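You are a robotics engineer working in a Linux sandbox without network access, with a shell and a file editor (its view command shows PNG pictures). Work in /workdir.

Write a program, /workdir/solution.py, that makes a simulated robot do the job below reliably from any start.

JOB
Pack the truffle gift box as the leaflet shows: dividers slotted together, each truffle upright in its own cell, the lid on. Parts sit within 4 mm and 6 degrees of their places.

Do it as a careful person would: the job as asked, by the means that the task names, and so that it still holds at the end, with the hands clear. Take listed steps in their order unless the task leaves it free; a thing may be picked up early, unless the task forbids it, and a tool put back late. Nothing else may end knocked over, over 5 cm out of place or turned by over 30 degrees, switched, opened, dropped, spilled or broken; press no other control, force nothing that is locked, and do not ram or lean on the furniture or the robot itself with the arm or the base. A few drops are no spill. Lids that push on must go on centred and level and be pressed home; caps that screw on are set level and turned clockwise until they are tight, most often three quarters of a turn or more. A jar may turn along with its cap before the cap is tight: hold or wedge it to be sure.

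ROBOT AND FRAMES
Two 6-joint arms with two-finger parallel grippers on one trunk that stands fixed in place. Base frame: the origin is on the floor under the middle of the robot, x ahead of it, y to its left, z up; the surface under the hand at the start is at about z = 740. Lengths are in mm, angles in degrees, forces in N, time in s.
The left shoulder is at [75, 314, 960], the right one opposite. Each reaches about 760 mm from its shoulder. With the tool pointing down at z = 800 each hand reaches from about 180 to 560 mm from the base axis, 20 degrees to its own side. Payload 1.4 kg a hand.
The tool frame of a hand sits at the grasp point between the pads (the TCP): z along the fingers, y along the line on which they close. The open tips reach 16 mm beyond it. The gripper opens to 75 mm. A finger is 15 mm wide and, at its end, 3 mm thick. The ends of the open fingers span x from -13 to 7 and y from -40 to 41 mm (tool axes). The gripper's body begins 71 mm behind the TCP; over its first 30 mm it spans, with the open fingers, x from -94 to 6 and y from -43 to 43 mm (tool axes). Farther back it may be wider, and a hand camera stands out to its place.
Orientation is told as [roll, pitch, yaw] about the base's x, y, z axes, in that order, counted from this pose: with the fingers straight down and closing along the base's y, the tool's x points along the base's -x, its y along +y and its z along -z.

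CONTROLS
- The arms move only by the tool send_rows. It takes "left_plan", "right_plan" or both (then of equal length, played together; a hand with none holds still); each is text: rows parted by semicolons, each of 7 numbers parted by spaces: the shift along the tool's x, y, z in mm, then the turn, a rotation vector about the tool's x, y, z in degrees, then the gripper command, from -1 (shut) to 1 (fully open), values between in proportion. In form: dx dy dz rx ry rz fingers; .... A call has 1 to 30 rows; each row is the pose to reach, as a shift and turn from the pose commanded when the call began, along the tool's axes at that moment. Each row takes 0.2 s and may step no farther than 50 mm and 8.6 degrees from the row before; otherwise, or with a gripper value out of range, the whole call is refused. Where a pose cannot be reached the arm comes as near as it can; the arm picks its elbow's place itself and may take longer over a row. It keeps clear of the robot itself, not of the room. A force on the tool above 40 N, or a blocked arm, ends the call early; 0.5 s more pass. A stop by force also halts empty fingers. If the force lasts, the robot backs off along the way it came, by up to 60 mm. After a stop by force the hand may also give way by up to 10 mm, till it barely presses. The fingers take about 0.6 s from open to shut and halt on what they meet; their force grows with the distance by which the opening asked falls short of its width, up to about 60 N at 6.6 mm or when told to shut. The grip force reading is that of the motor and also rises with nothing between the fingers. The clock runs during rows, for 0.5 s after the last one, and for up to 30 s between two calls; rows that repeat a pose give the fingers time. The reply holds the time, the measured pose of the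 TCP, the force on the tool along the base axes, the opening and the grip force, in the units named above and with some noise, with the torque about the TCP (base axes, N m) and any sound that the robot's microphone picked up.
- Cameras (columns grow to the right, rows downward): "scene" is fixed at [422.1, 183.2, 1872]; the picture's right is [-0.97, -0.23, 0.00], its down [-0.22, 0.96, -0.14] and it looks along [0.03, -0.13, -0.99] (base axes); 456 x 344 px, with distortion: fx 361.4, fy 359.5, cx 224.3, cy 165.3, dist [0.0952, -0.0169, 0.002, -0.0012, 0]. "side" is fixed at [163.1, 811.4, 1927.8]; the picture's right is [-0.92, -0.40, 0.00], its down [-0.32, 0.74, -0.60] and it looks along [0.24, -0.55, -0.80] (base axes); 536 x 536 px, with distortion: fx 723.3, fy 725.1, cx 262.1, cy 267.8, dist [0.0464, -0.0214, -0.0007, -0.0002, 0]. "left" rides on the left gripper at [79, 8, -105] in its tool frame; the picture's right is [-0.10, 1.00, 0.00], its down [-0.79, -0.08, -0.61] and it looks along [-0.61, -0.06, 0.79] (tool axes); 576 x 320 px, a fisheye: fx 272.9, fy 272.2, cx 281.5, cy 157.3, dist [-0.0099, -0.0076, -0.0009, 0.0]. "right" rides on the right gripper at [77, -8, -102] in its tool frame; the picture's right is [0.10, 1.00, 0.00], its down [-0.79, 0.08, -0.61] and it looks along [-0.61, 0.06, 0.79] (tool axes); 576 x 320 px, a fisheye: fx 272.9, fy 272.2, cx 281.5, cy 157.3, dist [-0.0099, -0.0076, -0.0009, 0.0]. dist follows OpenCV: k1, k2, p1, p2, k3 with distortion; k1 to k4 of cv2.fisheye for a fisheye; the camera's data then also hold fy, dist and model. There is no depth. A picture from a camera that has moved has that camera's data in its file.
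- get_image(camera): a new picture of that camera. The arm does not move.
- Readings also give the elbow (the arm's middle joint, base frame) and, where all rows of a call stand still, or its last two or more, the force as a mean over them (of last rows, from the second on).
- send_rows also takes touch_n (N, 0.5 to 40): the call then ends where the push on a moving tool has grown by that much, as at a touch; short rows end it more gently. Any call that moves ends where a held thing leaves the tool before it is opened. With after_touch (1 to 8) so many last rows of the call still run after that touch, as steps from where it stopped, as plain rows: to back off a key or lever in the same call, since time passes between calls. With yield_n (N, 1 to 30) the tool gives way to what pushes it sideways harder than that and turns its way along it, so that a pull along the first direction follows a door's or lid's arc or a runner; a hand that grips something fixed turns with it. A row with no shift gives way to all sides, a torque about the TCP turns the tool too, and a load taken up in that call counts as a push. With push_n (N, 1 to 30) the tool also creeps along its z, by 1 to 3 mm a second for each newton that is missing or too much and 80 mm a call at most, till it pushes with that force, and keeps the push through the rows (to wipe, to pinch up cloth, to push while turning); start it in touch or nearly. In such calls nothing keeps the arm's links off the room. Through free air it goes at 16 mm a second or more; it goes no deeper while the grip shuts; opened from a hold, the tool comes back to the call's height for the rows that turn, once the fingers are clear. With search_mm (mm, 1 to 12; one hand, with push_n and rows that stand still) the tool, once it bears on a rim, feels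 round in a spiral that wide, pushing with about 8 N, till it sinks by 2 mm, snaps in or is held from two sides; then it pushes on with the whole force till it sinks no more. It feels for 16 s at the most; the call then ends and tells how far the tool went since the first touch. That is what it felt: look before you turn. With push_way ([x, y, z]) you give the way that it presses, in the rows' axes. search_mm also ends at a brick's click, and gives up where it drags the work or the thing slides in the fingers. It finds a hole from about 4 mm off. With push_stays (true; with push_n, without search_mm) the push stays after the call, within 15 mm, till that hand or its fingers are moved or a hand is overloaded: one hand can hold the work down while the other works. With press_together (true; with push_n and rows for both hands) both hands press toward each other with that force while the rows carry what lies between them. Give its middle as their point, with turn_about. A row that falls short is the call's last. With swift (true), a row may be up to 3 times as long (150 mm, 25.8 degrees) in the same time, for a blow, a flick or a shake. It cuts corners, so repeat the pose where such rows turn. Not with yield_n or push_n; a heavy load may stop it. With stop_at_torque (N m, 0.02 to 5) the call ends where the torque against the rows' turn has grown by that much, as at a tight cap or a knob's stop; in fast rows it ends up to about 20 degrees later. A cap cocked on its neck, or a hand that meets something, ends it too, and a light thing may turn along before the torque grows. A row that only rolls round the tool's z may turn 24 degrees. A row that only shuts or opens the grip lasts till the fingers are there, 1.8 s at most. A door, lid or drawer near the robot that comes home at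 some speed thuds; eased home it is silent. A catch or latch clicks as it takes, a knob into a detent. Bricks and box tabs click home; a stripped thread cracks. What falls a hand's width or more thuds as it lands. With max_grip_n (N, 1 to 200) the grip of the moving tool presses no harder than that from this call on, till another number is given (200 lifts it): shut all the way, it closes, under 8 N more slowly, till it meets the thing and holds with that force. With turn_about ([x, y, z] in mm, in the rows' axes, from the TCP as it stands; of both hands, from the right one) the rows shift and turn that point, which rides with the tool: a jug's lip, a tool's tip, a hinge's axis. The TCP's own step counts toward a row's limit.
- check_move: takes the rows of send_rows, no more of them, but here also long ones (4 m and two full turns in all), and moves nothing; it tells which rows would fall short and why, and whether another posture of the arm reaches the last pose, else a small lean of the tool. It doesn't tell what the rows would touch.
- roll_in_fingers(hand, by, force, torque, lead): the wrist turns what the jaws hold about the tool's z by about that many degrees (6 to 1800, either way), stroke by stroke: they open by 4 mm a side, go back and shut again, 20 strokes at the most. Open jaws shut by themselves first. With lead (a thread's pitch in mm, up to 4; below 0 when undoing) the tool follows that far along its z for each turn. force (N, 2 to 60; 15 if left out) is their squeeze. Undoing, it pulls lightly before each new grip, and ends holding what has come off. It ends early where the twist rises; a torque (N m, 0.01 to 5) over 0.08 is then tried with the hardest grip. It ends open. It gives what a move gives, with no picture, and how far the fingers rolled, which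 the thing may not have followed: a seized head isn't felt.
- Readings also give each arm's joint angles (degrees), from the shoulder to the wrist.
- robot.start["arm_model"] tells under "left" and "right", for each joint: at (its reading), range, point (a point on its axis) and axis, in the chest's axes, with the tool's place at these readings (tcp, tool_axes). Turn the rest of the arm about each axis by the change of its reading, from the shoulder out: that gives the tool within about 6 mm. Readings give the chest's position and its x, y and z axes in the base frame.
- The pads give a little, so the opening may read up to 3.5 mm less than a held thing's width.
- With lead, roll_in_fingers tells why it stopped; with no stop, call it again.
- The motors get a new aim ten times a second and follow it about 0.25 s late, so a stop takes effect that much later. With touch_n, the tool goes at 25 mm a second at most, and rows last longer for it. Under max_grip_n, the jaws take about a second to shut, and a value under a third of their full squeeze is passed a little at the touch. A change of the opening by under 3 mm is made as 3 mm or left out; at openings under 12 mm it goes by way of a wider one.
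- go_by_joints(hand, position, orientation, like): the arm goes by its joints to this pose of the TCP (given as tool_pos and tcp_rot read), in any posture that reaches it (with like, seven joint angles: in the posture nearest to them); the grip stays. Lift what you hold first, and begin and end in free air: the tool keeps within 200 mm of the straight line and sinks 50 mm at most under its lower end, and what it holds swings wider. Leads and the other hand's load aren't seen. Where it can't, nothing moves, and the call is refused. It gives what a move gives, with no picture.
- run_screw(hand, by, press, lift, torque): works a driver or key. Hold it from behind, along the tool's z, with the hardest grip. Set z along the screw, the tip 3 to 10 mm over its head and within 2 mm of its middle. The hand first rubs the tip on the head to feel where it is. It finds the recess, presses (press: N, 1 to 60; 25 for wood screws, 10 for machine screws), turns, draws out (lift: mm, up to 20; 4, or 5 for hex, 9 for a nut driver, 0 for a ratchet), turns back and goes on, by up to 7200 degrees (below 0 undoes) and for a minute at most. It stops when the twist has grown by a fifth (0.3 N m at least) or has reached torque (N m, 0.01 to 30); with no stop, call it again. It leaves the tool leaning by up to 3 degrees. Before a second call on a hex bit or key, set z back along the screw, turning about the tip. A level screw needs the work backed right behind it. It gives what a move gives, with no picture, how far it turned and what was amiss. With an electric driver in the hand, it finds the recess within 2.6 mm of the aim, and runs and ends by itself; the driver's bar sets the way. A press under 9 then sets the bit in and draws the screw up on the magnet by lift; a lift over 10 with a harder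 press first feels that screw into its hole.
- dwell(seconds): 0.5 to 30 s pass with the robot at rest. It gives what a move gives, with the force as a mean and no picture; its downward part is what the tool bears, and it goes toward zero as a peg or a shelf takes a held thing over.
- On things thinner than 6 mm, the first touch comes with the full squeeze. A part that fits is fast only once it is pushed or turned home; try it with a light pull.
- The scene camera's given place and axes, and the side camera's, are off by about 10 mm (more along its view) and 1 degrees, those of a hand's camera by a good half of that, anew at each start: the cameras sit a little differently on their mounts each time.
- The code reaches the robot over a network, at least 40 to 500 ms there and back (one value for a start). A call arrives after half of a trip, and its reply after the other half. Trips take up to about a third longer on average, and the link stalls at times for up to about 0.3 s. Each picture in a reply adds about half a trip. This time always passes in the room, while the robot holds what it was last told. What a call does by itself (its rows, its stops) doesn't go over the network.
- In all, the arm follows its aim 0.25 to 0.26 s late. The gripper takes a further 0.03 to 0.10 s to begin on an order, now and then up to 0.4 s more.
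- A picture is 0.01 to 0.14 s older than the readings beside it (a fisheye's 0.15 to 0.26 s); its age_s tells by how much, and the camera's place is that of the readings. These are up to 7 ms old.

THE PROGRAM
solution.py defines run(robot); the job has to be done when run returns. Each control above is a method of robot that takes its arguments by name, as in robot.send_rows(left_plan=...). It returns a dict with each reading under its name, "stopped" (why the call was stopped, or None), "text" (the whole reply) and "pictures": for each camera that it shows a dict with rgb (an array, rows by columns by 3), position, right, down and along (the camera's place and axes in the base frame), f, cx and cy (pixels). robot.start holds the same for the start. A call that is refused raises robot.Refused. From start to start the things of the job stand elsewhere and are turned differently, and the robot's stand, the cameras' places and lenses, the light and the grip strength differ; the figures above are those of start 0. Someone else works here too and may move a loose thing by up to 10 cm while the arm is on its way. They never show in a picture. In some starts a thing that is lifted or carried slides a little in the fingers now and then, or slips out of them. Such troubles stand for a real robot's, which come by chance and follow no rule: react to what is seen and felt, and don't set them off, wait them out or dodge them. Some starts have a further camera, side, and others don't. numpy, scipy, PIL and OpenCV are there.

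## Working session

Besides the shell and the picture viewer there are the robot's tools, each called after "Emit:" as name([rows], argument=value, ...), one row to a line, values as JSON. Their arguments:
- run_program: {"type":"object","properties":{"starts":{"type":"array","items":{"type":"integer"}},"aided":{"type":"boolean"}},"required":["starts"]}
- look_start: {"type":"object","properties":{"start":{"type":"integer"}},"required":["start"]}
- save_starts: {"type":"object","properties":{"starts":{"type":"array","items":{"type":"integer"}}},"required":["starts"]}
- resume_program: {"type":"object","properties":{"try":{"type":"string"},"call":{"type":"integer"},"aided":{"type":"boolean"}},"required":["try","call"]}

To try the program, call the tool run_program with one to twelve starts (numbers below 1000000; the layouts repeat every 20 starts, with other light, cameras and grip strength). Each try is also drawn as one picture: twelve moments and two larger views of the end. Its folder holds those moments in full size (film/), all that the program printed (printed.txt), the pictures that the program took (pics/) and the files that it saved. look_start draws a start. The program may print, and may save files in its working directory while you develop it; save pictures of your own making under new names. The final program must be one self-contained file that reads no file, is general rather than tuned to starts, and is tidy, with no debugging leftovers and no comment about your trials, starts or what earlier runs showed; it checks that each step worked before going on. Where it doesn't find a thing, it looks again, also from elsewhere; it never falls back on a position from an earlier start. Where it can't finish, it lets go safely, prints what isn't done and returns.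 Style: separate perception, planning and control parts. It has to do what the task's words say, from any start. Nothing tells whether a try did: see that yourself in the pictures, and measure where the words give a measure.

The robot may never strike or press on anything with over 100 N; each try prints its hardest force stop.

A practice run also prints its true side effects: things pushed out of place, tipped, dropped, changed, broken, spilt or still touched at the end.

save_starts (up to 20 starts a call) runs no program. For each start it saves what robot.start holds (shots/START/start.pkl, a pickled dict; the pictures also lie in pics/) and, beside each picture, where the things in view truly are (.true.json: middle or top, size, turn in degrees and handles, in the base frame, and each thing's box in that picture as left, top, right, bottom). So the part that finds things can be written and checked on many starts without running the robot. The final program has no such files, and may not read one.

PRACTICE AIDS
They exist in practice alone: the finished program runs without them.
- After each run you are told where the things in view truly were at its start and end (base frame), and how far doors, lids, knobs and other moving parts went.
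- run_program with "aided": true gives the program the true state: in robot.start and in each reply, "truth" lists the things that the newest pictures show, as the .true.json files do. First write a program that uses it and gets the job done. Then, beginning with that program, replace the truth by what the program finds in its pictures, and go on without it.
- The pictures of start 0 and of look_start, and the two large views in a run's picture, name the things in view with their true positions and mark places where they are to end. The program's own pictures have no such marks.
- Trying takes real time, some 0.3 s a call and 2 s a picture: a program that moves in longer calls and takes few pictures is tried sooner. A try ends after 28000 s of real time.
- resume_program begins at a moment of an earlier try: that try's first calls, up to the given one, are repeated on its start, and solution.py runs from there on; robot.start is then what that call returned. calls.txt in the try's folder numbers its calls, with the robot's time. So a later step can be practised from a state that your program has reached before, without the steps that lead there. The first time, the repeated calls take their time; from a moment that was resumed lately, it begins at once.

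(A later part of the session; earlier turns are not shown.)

```bash
cd /workdir; cat src/30_view.py src/35_fit.py src/45_eye.py
```

```text
# ======================================================================
# Perception
# ======================================================================

DULL = 100.0


def warmth(colours):
    """Near 0 for grey things, about 0.2 for wood, more for gold card."""
    return (colours[..., 0] - colours[..., 2]) / (colours.sum(-1) + 30)


def yellowness(colours):
    """Below 0 for pink, near 0 for grey, about 0.12 for wood and 0.25 for gold card."""
    return (colours[..., 1] - colours[..., 2]) / (colours.sum(-1) + 30)


def goldness(colours):
    """About 0.1 more for gold card than for wood or grey, even where it glares."""
    return colours @ (-1, 2, -1) / (colours.sum(-1) + 80)


class View:
    """One picture with its lens; points are given in the camera's frame."""

    BINS = 24

    def __init__(self, picture):
        self.rgb = np.asarray(picture["rgb"])
        self.height, self.width = self.rgb.shape[:2]
        self.focal = np.array([picture["f"], picture.get("fy", picture["f"])])
        self.centre = np.array([picture["cx"], picture["cy"]])
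        self.dist = np.concatenate([np.asarray(picture.get("dist", []), float), np.zeros(5)])
        self.fisheye = picture.get("model") == "fisheye"
        axes = np.array([picture["right"], picture["down"], picture["along"]]).T
        self.pose = pose(picture["position"], Rotation.from_matrix(axes).as_matrix())
        self.image = cv2.GaussianBlur(self.rgb.astype(np.float32), (0, 0), 0.6)
        self.free = np.zeros(self.rgb.shape[:2], np.uint8)
        self.free[3:-3, 3:-3] = 1
        if self.fisheye:
            rows, columns = np.mgrid[:self.height, :self.width]
            self.free[np.hypot(columns - self.centre[0], rows - self.centre[1]) > 1.02 * self.focal[0]] = 0
        self._responses = {}

    def _shaded(self, levels):
        view = copy.copy(self)
        view.image, view._responses = np.repeat(levels[..., None], 3, 2).astype(np.float32), {}
        return view

    @cached_property
    def tinted(self):
        """The same view with grey things bright, and wood and glare dark, whatever the light."""
        glare = np.maximum(self.image[..., 0] - 205, 0)
        return self._shaded(np.clip(170 - 450 * warmth(self.image) - 1.5 * glare, 20, 230))

    @cached_property
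    def golden(self):
        """The same view with gold card bright and all else dark."""
        gold = goldness(cv2.GaussianBlur(self.image, (0, 0), 0.5))
        return self._shaded(np.clip(DULL + 1200 * (gold - np.median(gold[self.free > 0])), DULL, 230))

    def suited_to(self, shape):
        return self.tinted if shape is MAT else self.golden if isinstance(shape, Divider) else self

    def _distort(self, x, y):
        k = self.dist
        r2 = x * x + y * y
        if self.fisheye:
            gain = 1 + r2 * (k[0] + r2 * (k[1] + r2 * (k[2] + r2 * k[3])))
            return x * gain, y * gain
        r2 = np.minimum(r2, 1.5)
        gain = 1 + r2 * (k[0] + r2 * (k[1] + r2 * k[4]))
        return (x * gain + 2 * k[2] * x * y + k[3] * (r2 + 2 * x * x),
                y * gain + k[2] * (r2 + 2 * y * y) + 2 * k[3] * x * y)

    def pixels(self, points):
        x, y, z = points[..., 0], points[..., 1], points[..., 2]
        if self.fisheye:
            r = np.maximum(np.hypot(x, y), 1e-6)
            scale = np.minimum(np.arctan2(r, z), 1.6) / r
        else:
            scale = 1 / np.maximum(z, 1.0)
        return np.stack(self._distort(x * scale, y * scale), -1) * self.focal + self.centre

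    def rays(self, pixels):
        goal = (np.asarray(pixels, float) - self.centre) / self.focal
        p = goal.copy()
        for _ in range(8):
            p += goal - np.stack(self._distort(p[..., 0], p[..., 1]), -1)
        if not self.fisheye:
            return unit(np.concatenate([p, np.ones_like(p[..., :1])], -1))
        angle = np.linalg.norm(p, axis=-1, keepdims=True)
        return np.concatenate([unit(p) * np.sin(angle), np.cos(angle)], -1)

    def outline(self, points, tangents):
        """The pixels of edge points and the edges' normals in the picture."""
        at = self.pixels(points)
        along = unit(self.pixels(points + 0.5 * tangents) - at)
        return at, np.stack([-along[..., 1], along[..., 0]], -1)

    def _indices(self, at):
        return (np.clip(np.rint(at[..., 1]).astype(int), 0, self.height - 1),
                np.clip(np.rint(at[..., 0]).astype(int), 0, self.width - 1))

    def shows(self, at):
        return self.free[self._indices(at)] > 0

    def hide(self, corners, margin):
        """Leaves the convex hull of these points out of all later searches."""
        hull = cv2.convexHull(np.rint(self.pixels(corners)).astype(np.int32))
        cv2.fillConvexPoly(self.free, hull, 0)
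        cv2.polylines(self.free, [hull], True, 0, 2 * margin + 1)
        self._responses = {}

    def colours(self, at):
        flat = np.asarray(at, np.float32).reshape(-1, at.shape[-2], 2)
        found = cv2.remap(self.image, flat, None, cv2.INTER_LINEAR, borderMode=cv2.BORDER_REPLICATE)
        return found.reshape(at.shape[:-1] + (3,))

    def sample(self, points):
        """The colours at points of the frame that the view is posed in, and whether they show."""
        at = self.pixels(apply(inverse(self.pose), points))
        return self.colours(at), self.shows(at)

    def edge_response(self, at, normals, signed, blur):
        """How clearly an edge with this normal passes within some pixels of each place, 0 to 1."""
        if blur not in self._responses:
            self._responses[blur] = self._response_maps(blur)
        maps, rows, columns = self._responses[blur], *self._indices(at)
        if blur > 3:
            rows, columns = rows // 2, columns // 2
        bins = np.rint(np.arctan2(normals[..., 1], normals[..., 0]) * self.BINS / (2 * np.pi)).astype(int)
        reverse = maps[(bins + self.BINS // 2) % self.BINS, rows, columns]
        return np.maximum(maps[bins % self.BINS, rows, columns], np.where(signed, 0.3, 1.0) * reverse)

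    def _response_maps(self, blur):
        if 0 not in self._responses:
            smooth = cv2.GaussianBlur(self.image, (0, 0), 0.7)
            level = cv2.GaussianBlur(smooth.mean(2), (0, 0), 2)[..., None] + 25
            gx = cv2.Sobel(smooth, -1, 1, 0, scale=1 / 8) / level
            gy = cv2.Sobel(smooth, -1, 0, 1, scale=1 / 8) / level
            xx, xy, yy = (gx * gx).sum(2), (gx * gy).sum(2), (gy * gy).sum(2)
            strength = (xx + yy) / (xx + yy + 0.045 ** 2) * self.free
            direction = 0.5 * np.arctan2(2 * xy, xx - yy)
            direction += np.pi * (gx.sum(2) * np.cos(direction) + gy.sum(2) * np.sin(direction) < 0)
            angles = np.arange(self.BINS, dtype=np.float32) * np.float32(2 * np.pi / self.BINS)
            self._responses[0] = strength * np.exp(16 * (np.cos(direction - angles[:, None, None]) - 1))
        maps = self._responses[0]
        if blur > 3:
            maps = np.maximum.reduce([maps[:, i:i + self.height - 1:2, j:j + self.width - 1:2] for i in (0, 1) for j in (0, 1)])
            maps, blur = np.pad(maps, ((0, 0), (0, 1), (0, 1))), blur // 2
        disc = cv2.getStructuringElement(cv2.MORPH_ELLIPSE, (2 * (blur // 2) + 1,) * 2)
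        return np.array([cv2.GaussianBlur(cv2.dilate(m, disc), (0, 0), 0.6 * blur) for m in maps])

    def edges_near(self, at, normals, signed, reach, count=4):
        """The offsets along the normals and the strengths of the clearest edges within reach."""
        steps = np.arange(-reach - 1.5, reach + 1.6, 0.5)
        line = at[:, None] + steps[:, None] * normals[:, None]
        along = np.stack([normals[:, 1], -normals[:, 0]], -1)[:, None]
        profile = sum(self.colours(line + d * along) for d in (-1.5, -0.5, 0.5, 1.5)) / 4
        rise = profile[:, 4:] + profile[:, 3:-1] - profile[:, 1:-3] - profile[:, :-4]
        slope = np.linalg.norm(rise, axis=2) / (3 * (profile.mean((1, 2))[:, None] + 25))
        before, here, after = slope[:, :-2], slope[:, 1:-1], slope[:, 2:]
        peak = (here > before) & (here >= after) & self.shows(line[:, 3:-3])
        peak &= ~signed[:, None] | (rise[:, 1:-1] @ (0.45, 0.45, 0.1) > 0)
        offsets = steps[3:-3] + 0.25 * (after - before) / np.maximum(2 * here - before - after, 1e-9)
        strength = np.where(peak, here, 0.0)
        best = np.argsort(-strength, 1)[:, :count]
        strength = np.take_along_axis(strength, best, 1)
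        return np.where(strength > 0, np.take_along_axis(offsets, best, 1), 0.0), strength


class Fit:
    """Fits parameters so that modelled edges fall on the edges in pictures.

    A sight is (view, edges, placer): placer(x) gives the edges' pose in the
    view's camera frame. spread holds the prior standard deviations of x round zero;
    slack is how many pixels the model itself may be off.
    """

    def __init__(self, sights, spread, x=None, slack=1.0):
        self.sights = [sight for sight in sights if len(sight[1])]
        self.spread, self.slack = np.asarray(spread, float), slack
        self.x = np.zeros(len(self.spread)) if x is None else x
        self.covariance = np.diag(self.spread ** 2)
        self.shown = self.matched = [np.zeros(0, bool) for _ in self.sights]

    def _outlines(self, x, stride=1):
        outlines = []
        for view, edges, placer in self.sights:
            T = placer(x)
            outlines.append(view.outline(apply(T, edges.points[::stride]), rotate(T, edges.tangents[::stride])))
        return outlines

    def _jacobian(self, at, normals):
        nudged = self.x + 0.01 * np.eye(len(self.x))
        pixels = np.concatenate([view.pixels(apply(placer(nudged), edges.points))
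                                 for view, edges, placer in self.sights], 1)
        return ((pixels - at) * normals).sum(2).T / 0.01

    def _scores(self, xs, blur, stride):
        responses = [view.edge_response(at, normals, edges.signed[::stride], blur)
                     for (view, edges, _), (at, normals) in zip(self.sights, self._outlines(xs, stride))]
        return np.concatenate(responses, -1).mean(-1) - 0.002 * ((xs / self.spread) ** 2).sum(-1)

    def search(self, draws=2000, blurs=(12, 8, 4, 2), finalists=6):
        """Finds the parameters from afar: random draws that narrow in, then a fit of the best."""
        if not self.sights:
            return self
        random = np.random.default_rng(0)
        stride = max(1, sum(len(edges) for _, edges, _ in self.sights) // 130)
        xs = random.normal(size=(draws, len(self.x))) * self.spread * 1.2
        xs[0] = self.x
        at, normals = (np.vstack(part) for part in zip(*self._outlines(self.x)))
        jacobian = self._jacobian(at, normals)
        stiffness = jacobian.T @ jacobian / len(at)
        for blur in blurs:
            best = self._distinct(xs, self._scores(xs, blur, stride), stiffness, blur / 3, 40)
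            steps = np.linalg.inv(stiffness * 9 / blur ** 2 + np.diag(6 / self.spread ** 2))
            xs = np.repeat(best, 30, 0)
            xs = np.vstack([best, xs + random.normal(size=xs.shape) @ np.linalg.cholesky(steps).T])
        results = []
        for x in [self.x, *self._distinct(xs, self._scores(xs, blurs[-1], stride), stiffness, 2.5, finalists)]:
            self.x = x
            self.refine((5, 3, 2))
            results.append((self.weights.sum() - 0.5 * ((self.x / self.spread) ** 2).sum(), self.x))
        self.x = max(results, key=lambda result: result[0])[1]
        return self.refine((2, 2))

    @staticmethod
    def _distinct(xs, scores, stiffness, gap, count):
        """The best of xs that lie at least gap pixels from each other."""
        xs, chosen = xs[np.argsort(-scores)], []
        while len(xs) and len(chosen) < count:
            chosen.append(xs[0])
            away = xs - xs[0]
            xs = xs[((away @ stiffness) * away).sum(1) > gap ** 2]
        return np.array(chosen)

    def refine(self, reaches=(6, 4, 2.5, 2)):
        for reach in reaches if self.sights else ():
            self._step(max(reach, 2 * self.slack))
        return self

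    def _step(self, reach):
        outlines = self._outlines(self.x)
        self.shown = [view.shows(at) for (view, _, _), (at, _) in zip(self.sights, outlines)]
        found = [view.edges_near(at, normals, edges.signed, reach)
                 for (view, edges, _), (at, normals) in zip(self.sights, outlines)]
        at, normals = (np.vstack(part) for part in zip(*outlines))
        offsets, strengths = (np.vstack(part) for part in zip(*found))
        clear = strengths ** 2 / (strengths ** 2 + 0.04 ** 2) * np.concatenate(self.shown)[:, None]
        jacobian = self._jacobian(at, normals)
        prior = np.diag(self.spread ** -2.0)
        step = np.zeros(len(self.x))
        rows = np.arange(len(at))
        for width in np.geomspace(0.6 * reach, max(0.25 * reach, 0.8 * self.slack), 5):
            misses = offsets - (jacobian @ step)[:, None]
            weights = clear / (1 + (misses / width) ** 2) ** 2
            chosen = weights.argmax(1)
            weight = weights[rows, chosen] / max(width, 1.0) ** 2
            information = jacobian.T @ (jacobian * weight[:, None]) + prior
            step = np.linalg.solve(information, jacobian.T @ (weight * offsets[rows, chosen]) - prior @ self.x)
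        self.x = self.x + step
        self.covariance = np.linalg.inv(information)
        self.weights = weights[rows, chosen]
        good = (np.abs(offsets[rows, chosen] - jacobian @ step) < self.slack) & (clear[rows, chosen] > 0.2)
        self.matched = np.split(good, np.cumsum([len(s) for s in self.shown])[:-1])

    @property
    def support(self):
        """The share of the visible model edges that the pictures confirm."""
        return sum(m.sum() for m in self.matched) / max(10, sum(s.sum() for s in self.shown))

    @property
    def quality(self):
        """How clear and close the matched edges are, over all modelled ones, 0 to 1."""
        return self.weights.mean() if self.sights else 0.0

    @property
    def deviation(self):
        return np.sqrt(np.diag(self.covariance))


class Thing:
    """A loose part; place is its pose on the site where it stands, held that in the tool frame."""

    def __init__(self, kind, shape, place):
        self.kind, self.shape, self.place, self.held = kind, shape, place, None


class Site:
    """A mat or the box, with the things that stand on or in it."""

    def __init__(self, shape, where):
        self.shape, self.pose, self.things = shape, where, []

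    def parts(self, without=None):
        return [(thing.shape, thing.place) for thing in self.things if thing is not without]

    def sights(self, view, eye, placer, others):
        parts, sights = [(self.shape, np.eye(4))] + self.parts(), []
        for channel in {view.suited_to(shape): None for shape, _ in parts}:
            own = [part for part in parts if view.suited_to(part[0]) is channel]
            rest = [part for part in parts if view.suited_to(part[0]) is not channel]
            sights.append((channel, visible_edges(own, eye, rest + list(others)), placer))
        return sights

    def fit(self, thing, views, spread=(2, 2, 1)):
        """Fits the thing's place to the views; returns how much of its outline they confirm."""
        start, others = thing.place, self.parts(thing) + [(self.shape, np.eye(4))]
        sights = []
        for view in views:
            edges = visible_edges([(thing.shape, start)], view.pose[:3, 3], others).moved(inverse(start))
            sights.append((view.suited_to(thing.shape), edges, lambda x, T=inverse(view.pose) @ start: T @ planar(x)))
        fit = Fit(sights, np.array(spread) * (1, 1, 0.001 if thing.shape is TRUFFLE else 1), slack=1.3)
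        fit = fit.search(draws=600, finalists=3) if max(spread) > 2 else fit.refine((4, 3, 2))
        note("fit", thing.kind, fit.support, fit.x, fit=fit if len(views) == 1 else None)
        if fit.support > 0.4:
            thing.place = start @ planar(fit.x)
        return fit.support


# How far a look may correct (the site's shift, its turn, the hand's height, its lean).
NEAR, FAR, UNKNOWN = (4, 1.5, 2.5, 0.7), (35, 10, 4, 1), (18, 4, 5, 3.5)


class Eye:
    """The camera on one hand. What it sees of a site also corrects that hand's height and lean."""

    def __init__(self, robot, arm):
        self.robot, self.arm = robot, arm
        self.mount = self.told_mount = inverse(arm.read_pose) @ View(robot.start["pictures"][arm.hand]).pose

    def picture(self):
        view = View(self.robot.get_image(camera=self.arm.hand)["pictures"][self.arm.hand])
        self.arm.read_pose = view.pose @ inverse(self.told_mount)
        return view

    def fit_mount(self, shots):
        """Finds how the camera sits from pictures of the fingers, (view, opening) each."""
        back = inverse(self.mount)
        fit = Fit([(view, finger_edges(opening), lambda x: twist(x) @ back) for view, opening in shots],
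                  (4, 4, 8, 0.6, 0.6, 0.6)).search()
        note("mount", self.arm.hand, fit.support, fit.x)
        if fit.support > 0.7:
            self.mount = inverse(twist(fit.x) @ back)
        return fit.support > 0.7

    def view(self):
        """A picture with the gripper left out, posed in the tool frame."""
        view = self.picture()
        for hull in hand_hulls(self.arm.opening):
            view.hide(apply(inverse(self.mount), hull), 3)
        view.pose = self.mount
        return view

    def look(self, site, spreads=(NEAR, FAR), held=(), keep=True):
        """Takes a picture and finds the site in it; returns the view, posed in the site's frame, or None.

        held lists what is in the hand, as (shape, pose in the tool frame).
        A hand that presses on something is bent: then don't keep the corrections.
        """
        view = self.view()
        hand, back, start = self.arm.pose, inverse(self.mount), site.pose

        def change(x):
            return x[..., 3:] @ np.eye(6)[[2, 3, 4]]

        def placer(x):
            return back @ inverse(displaced(hand, change(x))) @ start @ planar(x)

        def prepared(x, spread):
            camera = inverse(placer(x))
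            others = [(shape, camera @ back @ T) for shape, T in held]
            return Fit(site.sights(view, camera[:3, 3], placer, others), np.array(spread)[[0, 0, 1, 2, 3, 3]],
                       x, slack=1.75 if site.shape is MAT else 1.0)

        best = None
        for spread in spreads:
            x = prepared(np.zeros(6), spread).search(draws=int(np.clip(250 * spread[0], 800, 9000))).x
            fit = prepared(x, spread).refine((3, 2))
            if best is None or fit.support > best.support + 0.03:
                best = fit
            if best.support > 0.66:
                break
        note("locate", self.arm.hand, type(site.shape).__name__, best.support, best.x, fit=best)
        if best.support < 0.42:
            return None
        view.pose = inverse(placer(best.x))
        if keep:
            site.pose = start @ planar(best.x)
            self.arm.correct(change(best.x))
        return view

    def hand_in(self, view):
        """The tool's pose in the frame that the view is posed in."""
        return view.pose @ inverse(self.mount)

    def in_hand(self, view, shape, guess, spread):
        """The pose of the held thing in the tool frame, or None if it isn't there."""
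        start = inverse(self.mount) @ guess
        edges = visible_edges([(shape, np.eye(4))], inverse(start)[:3, 3])
        fit = Fit([(view, edges, lambda x: start @ twist(x))], spread).search(draws=800)
        note("in_hand", fit.support, fit.x, fit.deviation, fit=fit)
        return guess @ twist(fit.x) if fit.support > 0.5 else None

    def card_in_hand(self, view, shape, guess):
        """The same for a card, which shows edge on: where its gold ends tells how it lies lengthwise."""
        offsets, width = np.arange(-16, 20, 0.25), 12
        line = apply(inverse(self.mount) @ guess, np.outer(offsets - shape.half, (1, 0, 0)))
        at = view.pixels(line)
        gold = np.convolve(view.golden.colours(at)[:, 0] - DULL, np.ones(width) / width, "same")
        rise = (np.roll(gold, -width // 2) - np.roll(gold, width // 2)) * view.shows(at)
        end = width + rise[width:-width].argmax()
        note("card", offsets[end], rise[end], np.median(gold[end:]))
        level = np.median(gold[end:])
        if level < 15:
            return None
        return guess @ shift(offsets[end]) if rise[end] > 0.3 * level else guess

    def learn(self, site, sightings):
        """Fits the arm's errors to sightings of the site: (pose read, the site's pose in the tool frame) each."""
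        arm, start = self.arm, site.pose

        def misfit(x):
            arm.set_errors(x[:3], x[3:6])
            hands = [arm.true_pose(read) for read, _ in sightings]
            seen = [start @ planar(x[6:]) @ inverse(relative) for _, relative in sightings]
            drift = np.mean([hand[:3, 3] - read[:3, 3] for hand, (read, _) in zip(hands, sightings)], 0)
            return np.concatenate([difference(a, b) / (1, 1, 1.5, 0.3, 0.3, 0.3) for a, b in zip(hands, seen)]
                                  + [x[:3] / 4, drift / (1, 1, 10)])

        x = least_squares(misfit, np.zeros(9), x_scale=(1, 1, 1, 3, 3, 3, 3, 3, 1), ftol=1e-4).x
        worst = np.abs(misfit(x)).max()
        note("learn", arm.hand, x, float(worst))
        site.pose = start @ planar(x[6:])
        return worst < 4
```

```bash
cd /workdir; cat src/40_find.py src/50_survey.py src/55_plan.py src/60_arm.py
```

```text
def sweep(view, shape, z, xs, ys, yaws, count):
    """The level poses on a grid where the shape's outline agrees best with the picture."""
    back = inverse(view.pose)
    edges = visible_edges([(shape, np.eye(4))], np.array([0.3, 0.2, view.pose[2, 3] - z]))
    edges = edges[::max(1, len(edges) // 70)]
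    places = np.stack(np.meshgrid(xs, ys, [z]), -1).reshape(-1, 3)
    scores = []
    for yaw in yaws:
        T = back @ pose(places, rot([0, 0, yaw]))
        at, normals = view.outline(apply(T, edges.points), rotate(T, edges.tangents))
        scores.append(view.edge_response(at, normals, edges.signed, 4).mean(-1))
    scores, found = np.array(scores), []
    for _ in range(count):
        i, k = np.unravel_index(scores.argmax(), scores.shape)
        found.append(flat_pose(*places[k], yaws[i]))
        near = np.linalg.norm(places - places[k], axis=1) < 25
        scores[np.ix_(np.abs(wrap(yaws - yaws[i], 180)) < 20, near)] = -1
    return found


def find_from_afar(view, shape, z):
    """Likely poses of a large thing in a fixed camera's picture, as (quality, pose), the best first."""
    view = view.suited_to(shape)
    back, found = inverse(view.pose), []
    for guess in sweep(view, shape, z, np.arange(280, 760, 12.0), np.arange(-540, 541, 12.0), np.arange(-90, 90, 7.5), 16):
        edges = visible_edges([(shape, np.eye(4))], apply(inverse(guess), view.pose[:3, 3]))
        fit = Fit([(view, edges, lambda x: back @ guess @ planar(x) @ pose(x[..., 3:] * (0, 0, 1)))], (8, 8, 5, 10))
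        fit.refine((4, 3, 2, 1.5))
        found.append((fit.quality, guess @ planar(fit.x)))
    return sorted(found, key=lambda item: -item[0])


def apart(a, b):
    return np.linalg.norm(a[:2, 3] - b[:2, 3])


def overview(view):
    """The poses of the box, the lid and the left and right mat; None for what doesn't show."""
    def best(candidates, least, allowed):
        return next((T for quality, T in candidates if quality > least and allowed(T)), None)

    mats = find_from_afar(view, MAT, TABLE_Z)
    lid = best(find_from_afar(view, LID, TABLE_Z + MAT_SIZE[2]), 0.55, lambda T: True)
    found = {"left": best(mats, 0.55, lambda T: T[1, 3] > 100), "right": best(mats, 0.55, lambda T: T[1, 3] < -100), "lid": lid}
    found["box"] = best(find_from_afar(view, BOX, TABLE_Z), 0.22,
                        lambda T: all(other is None or apart(T, other) > 130 for other in found.values()))
    return found


FLAVOURS = ("carob", "coconut", "raspberry")
GRID_STEP = 2.5


def ground_grid(margin):
    """Points on a mat and on the table round it, in the mat's frame."""
    x, y = (np.arange(-half - margin, half + margin, GRID_STEP) for half in MAT_SIZE[:2])
    x, y = np.meshgrid(x, y)
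    return np.stack([x, y, MAT_SIZE[2] * ((np.abs(x) < MAT_SIZE[0]) & (np.abs(y) < MAT_SIZE[1]))], -1)


def mat_colour(view):
    colours, shown = view.sample(ground_grid(-5)[::4, ::4])
    return np.median(colours[shown], 0) if shown.sum() > 20 else np.full(3, 100.0)


def flavour(views, place):
    """A truffle's kind by the colour of its top, against the mat's grey."""
    top = np.array([[(x, y, TRUFFLE_MIDDLE + 8) for x in (-4, 0, 4) for y in (-4, 0, 4)]])
    seen = []
    for view in views:
        colours, shown = view.sample(top + place[:3, 3])
        seen += list(colours[shown] / mat_colour(view))
    if not seen:
        return None
    red, green, blue = np.median(seen, 0)
    note("colour", np.array([red, green, blue]), red / green, blue / green)
    if red < 1.2 * green:
        return "coconut" if green > 0.9 else None
    return "raspberry" if blue > 1.02 * green else "carob"


def find_truffles(mat, views, margin):
    grid = ground_grid(margin)
    total, count = 0.0, 0.0
    for view in views:
        points, tangents = (part[..., 3:-2, :] for part in Truffle.rims(grid + Truffle.CENTRE, view.pose[:3, 3], 18))
        T = inverse(view.pose)
        at, normals = view.outline(apply(T, points), rotate(T, tangents))
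        shown = view.shows(at)
        total += (view.edge_response(at, normals, False, 2) * shown).mean(-1)
        count += shown.mean(-1)
    scores = total / np.maximum(count, min(1.6, 0.7 * len(views)))
    for card in mat.things:
        if isinstance(card.shape, Divider):
            along, across, _ = np.moveaxis(np.abs(apply(inverse(card.place), grid)), -1, 0)
            scores[(along < card.shape.half + 5) & (across < TRUFFLE_RADIUS - 2)] = 0
    for _ in range(20):
        best = np.unravel_index(scores.argmax(), scores.shape)
        if scores[best] < 0.3:
            break
        note("peak", float(scores[best]), grid[best])
        scores[np.linalg.norm(grid - grid[best], axis=-1) < 1.7 * TRUFFLE_RADIUS] = 0
        thing = Thing("truffle", TRUFFLE, pose(grid[best]))
        if mat.fit(thing, views) > 0.65:
            thing.kind = flavour(views, thing.place)
            if thing.kind:
                mat.things.append(thing)


def find_dividers(mat, views):
    grid = ground_grid(0)
    column = grid[:, :, None] + np.outer((3, 7, 11, 15, 19), (0, 0, 1))
    gold, count = 0.0, 0.0
    for view in views:
        colours, shown = view.sample(column)
        share = np.clip((yellowness(colours) - yellowness(mat_colour(view)) - 0.06) / 0.12, 0, 1)
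        gold += (share * shown).mean(-1)
        count += shown.mean(-1)
    gold = (gold / np.maximum(count, 0.8)).astype(np.float32)
    yaws = np.arange(0, 180, 3.0)
    half = int(SHORT_DIVIDER.half / GRID_STEP)
    bar = np.zeros((2 * half + 1,) * 2, np.float32)
    bar[half] = 1 / len(bar)
    bars = [cv2.warpAffine(bar, cv2.getRotationMatrix2D((half, half), -yaw, 1), bar.shape) for yaw in yaws]
    for _ in range(8):
        scores = np.array([cv2.filter2D(gold, -1, bar, borderType=cv2.BORDER_CONSTANT) for bar in bars])
        k, row, column = np.unravel_index(scores.argmax(), scores.shape)
        if scores[k, row, column] < 0.33:
            break
        place = flat_pose(*grid[row, column], yaws[k])
        along, across = np.moveaxis(apply(inverse(place), grid)[..., :2], -1, 0)
        strip = (np.abs(across) < 4) & (np.abs(along) < 125) & (gold > 0.6 * scores[k, row, column])
        first, last = np.percentile(along[strip], (2, 98))
        gold[(np.abs(across) < 25) & (np.abs(along) < 125)] = 0
        kind, shape = ("long divider", LONG_DIVIDER) if last - first > 127 else ("short divider", SHORT_DIVIDER)
        thing = Thing(kind, shape, place @ shift((first + last) / 2))
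        note("bar", float(scores[k, row, column]), place[:3, 3], yaws[k], float(last - first))
        if last - first > 90 and mat.fit(thing, views, (5, 1.5, 1)) > 0.25:
            mat.things.append(thing)


# ======================================================================
# Planning
# ======================================================================

WORK_PLACE = (400.0, 10.0)
CLEAR = BOX_SIZE[2] + 26                      # a carried card's foot above the table
WINDOW = (RIB_TOP + BOX_SIZE[2]) / 2          # between the dividers' tops and the box's rim


def bearing(arm, T):
    x, y = T[:2, 3] - arm.chain.root[:2]
    return np.degrees(np.arctan2(y, x))


def facing(T, direction):
    """The pose of a thing that is alike end for end, with its x axis as near to the direction as can be."""
    return T @ turn(z=180) if abs(wrap(heading(T) - direction)) > 90 else T


def tips_at(point, yaw=0.0, pitch=0.0, roll=0.0):
    """The tool pose that has its fingertips at the point."""
    return tool_pose(point, yaw, pitch, roll) @ shift(z=-FINGERTIP)


def least_lean(arm, make, most=45):
    """Of the poses make(angle), that with the least angle which the arm reaches."""
    return next((make(angle) for angle in range(0, most, 2) if arm.reaches(make(angle))), make(most))


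def viewpoint(arm, site, ahead, aside, height, yaw=0.0, pitch=10.0):
    """A tool pose near the site, told as the arm faces it."""
    frame = flat_pose(*site.pose[:2, 3], TABLE_Z, bearing(arm, site.pose))
    return least_lean(arm, lambda more: frame @ tool_pose((ahead, aside, height), yaw, pitch + more))


def card_grip(card, along=0.0, depth=9.0, pitch=0.0, roll=0.0):
    """The tool pose whose fingers straddle a standing card's top."""
    return card @ shift(along, 0, CARD_HEIGHT - depth / 2) @ tips_at((0, 0, 0), 0, pitch, roll) @ shift(z=depth / 2)


def card_pinch(shape):
    """How a card is held, in its own frame; the end next to the camera stays in view."""
    return card_grip(np.eye(4), -24) if shape is LONG_DIVIDER else card_grip(np.eye(4), pitch=12)


def card_rest(shape, place):
    """Where a card can be stood askew in the box, to make it level in the fingers."""
    if shape is LONG_DIVIDER:
        return place @ turn(z=24)
    way = 1 if place[:2, 3] @ place[:2, 1] < 1 else -1
    return flat_pose(0, 0, BOX_WALL + CARD_HEIGHT, heading(place) + 45 * way)


def at_height(T, z):
    return shift(z=z - T[2, 3]) @ T


def truffle_grip(cell):
    """How a truffle is held for this cell, in its own frame: the hand leans clear of the walls."""
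    u, v = cell[:2, 3]
    corner = abs(u) > CELL and abs(v) > CELL / 2
    return tips_at(Truffle.CENTRE, pitch=20, roll=9 * np.sign(cell[:2, 3] @ cell[:2, 1]) * corner) @ shift(z=2.5)


def leaflet():
    """The parts in their order, as (kind, place in the box's frame)."""
    cells = {"carob": [(1.5, 1), (-1.5, 1), (1.5, -1), (-1.5, -1)],
             "coconut": [(1.5, 0), (-1.5, 0), (0.5, 1), (-0.5, -1)],
             "raspberry": [(0.5, 0), (-0.5, 0), (-0.5, 1), (0.5, -1)]}
    return ([("long divider", flat_pose(0, v * CELL, BOX_WALL, 0)) for v in (0.5, -0.5)]
            + [("short divider", flat_pose(u * CELL, 0, BOX_WALL, 90)) for u in (0, 1, -1)]
            + [(kind, flat_pose(u * CELL, v * CELL, BOX_WALL, 90 if v else 0)) for kind in FLAVOURS for u, v in cells[kind]])


# ======================================================================
# Control
# ======================================================================

class Trouble(Exception):
    """A step that could not be done."""


class Arm:
    """One arm. Callers give true poses; the readings differ from them by errors that the eye finds."""

    OPEN = 74.8

    def __init__(self, robot, hand):
        self.robot, self.hand = robot, hand
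        self.side = 1 if hand == "left" else -1
        self.chain = Kinematics(self.side)
        self.set_errors(np.zeros(3), np.zeros(3))
        self._take(robot.start)
        self.aim = self.read_pose
        self.asked_opening = self.OPEN

    def _take(self, reply):
        turned = Rotation.from_euler("xyz", reply[self.hand + "_tcp_rot"], degrees=True).as_matrix()
        self.read_pose = pose(reply[self.hand + "_tool_pos"], turned @ FINGERS_DOWN)
        self.opening = reply[self.hand + "_gripper_width"]
        self.force = np.array(reply[self.hand + "_ft_force"])
        self.reply = reply

    def set_errors(self, wrist, drift):
        self.offsets = np.concatenate([np.zeros(3), wrist])
        self.drift, self.lean = np.array(drift, float), np.eye(3)

    def correct(self, change):
        self.drift = self.drift + change[:3]
        self.lean = rot(change[3:]) @ self.lean

    def true_pose(self, read):
        T = self.chain.forward(self.chain.solve(read)[0] + self.offsets)
        return pose(T[:3, 3] + self.drift, self.lean @ T[:3, :3])

    def joints_for(self, T):
        q, spare = self.chain.solve(pose(T[:3, 3] - self.drift, self.lean.T @ T[:3, :3]))
        return q - self.offsets, spare

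    def reaches(self, T, spare=12.0):
        """Whether the pose leaves the elbow bent, both as it is read and as it truly is."""
        q, left = self.joints_for(T)
        return min(left, self.chain.solve(T)[1]) >= spare and bool(np.all((q > self.chain.LOW) & (q < self.chain.HIGH)))

    @property
    def pose(self):
        return self.true_pose(self.read_pose)

    @property
    def goal(self):
        """Where the tool would be if nothing touched it."""
        return self.true_pose(self.aim)

    def swing_to(self, goal):
        """A long move through free air, by the joints."""
        read = self.chain.forward(self.joints_for(goal)[0])
        angles = Rotation.from_matrix(read[:3, :3] @ FINGERS_DOWN).as_euler("xyz", degrees=True)
        self._take(self.robot.go_by_joints(hand=self.hand, position=read[:3, 3].tolist(), orientation=angles.tolist()))
        self.aim = read if np.linalg.norm(difference(read, self.read_pose)) < 10 else self.read_pose

    def _path(self, goals, step):
        """Joint angles, row by row: the tool goes straight while the wrist turns evenly."""
        here, path = self.goal, []
        for goal in goals:
            start, end = self.joints_for(here)[0], self.joints_for(goal)[0]
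            change = difference(goal, here)
            turning = max(np.linalg.norm(change[3:]), abs(end[5] + end[0] - start[5] - start[0]))
            count = int(np.ceil(max(np.linalg.norm(change[:3]) / step, turning / min(6.0, step / 2.5), 0.5)))
            for share in np.arange(1, count + 1) / count:
                R = self.true_pose(self.chain.forward(start + share * (end - start)))[:3, :3]
                path.append(self.chain.forward(self.joints_for(pose(here[:3, 3] + share * change[:3], R))[0]))
            here = goal
        return path

    def move(self, *goals, step=35.0, opening=None, rest=2, touching=False, **options):
        """Goes through the goals; False if the arm was stopped or didn't get there.

        A move that ends in free air also corrects the estimate of where the motors aim.
        """
        path = self._path(goals, step) or [self.aim]
        path += [path[-1]] * rest
        if opening is not None:
            self.asked_opening = opening
        while path:
            part, path = path[:28], path[28:]
            fingers = np.clip(2 * self.asked_opening / self.OPEN - 1, -1, 1)
            rows = [" ".join("%.3f" % v for v in (*untwist(inverse(self.aim) @ T), fingers)) for T in part]
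            self._take(self.robot.send_rows(**{self.hand + "_plan": "; ".join(rows)}, **options))
            self.aim = part[-1]
            miss = difference(self.read_pose, self.aim)
            note("move", self.hand, self.pose[:3, 3], miss, self.force, self.opening, self.reply["stopped"])
            if self.reply["stopped"]:
                self.aim = self.read_pose
                return False
        if touching or not goals:
            return True
        short = np.linalg.norm(miss[:3])
        self.aim = displaced(self.aim, miss * (0.5 if short < 6 else 1.0))
        return short < 25

    def settle(self, goal, within=0.7, tries=4):
        """Goes to the goal and works off what the joints' friction leaves."""
        for _ in range(tries):
            arrived = self.move(goal, step=15.0, rest=1)
            miss = difference(self.pose, goal)
            if not arrived or (np.linalg.norm(miss[:3]) < within and np.linalg.norm(miss[3:]) < 0.6 * within):
                break
        return arrived

    def fingers(self, opening, rest=3, **options):
        return self.move(opening=opening, rest=rest, **options)
```

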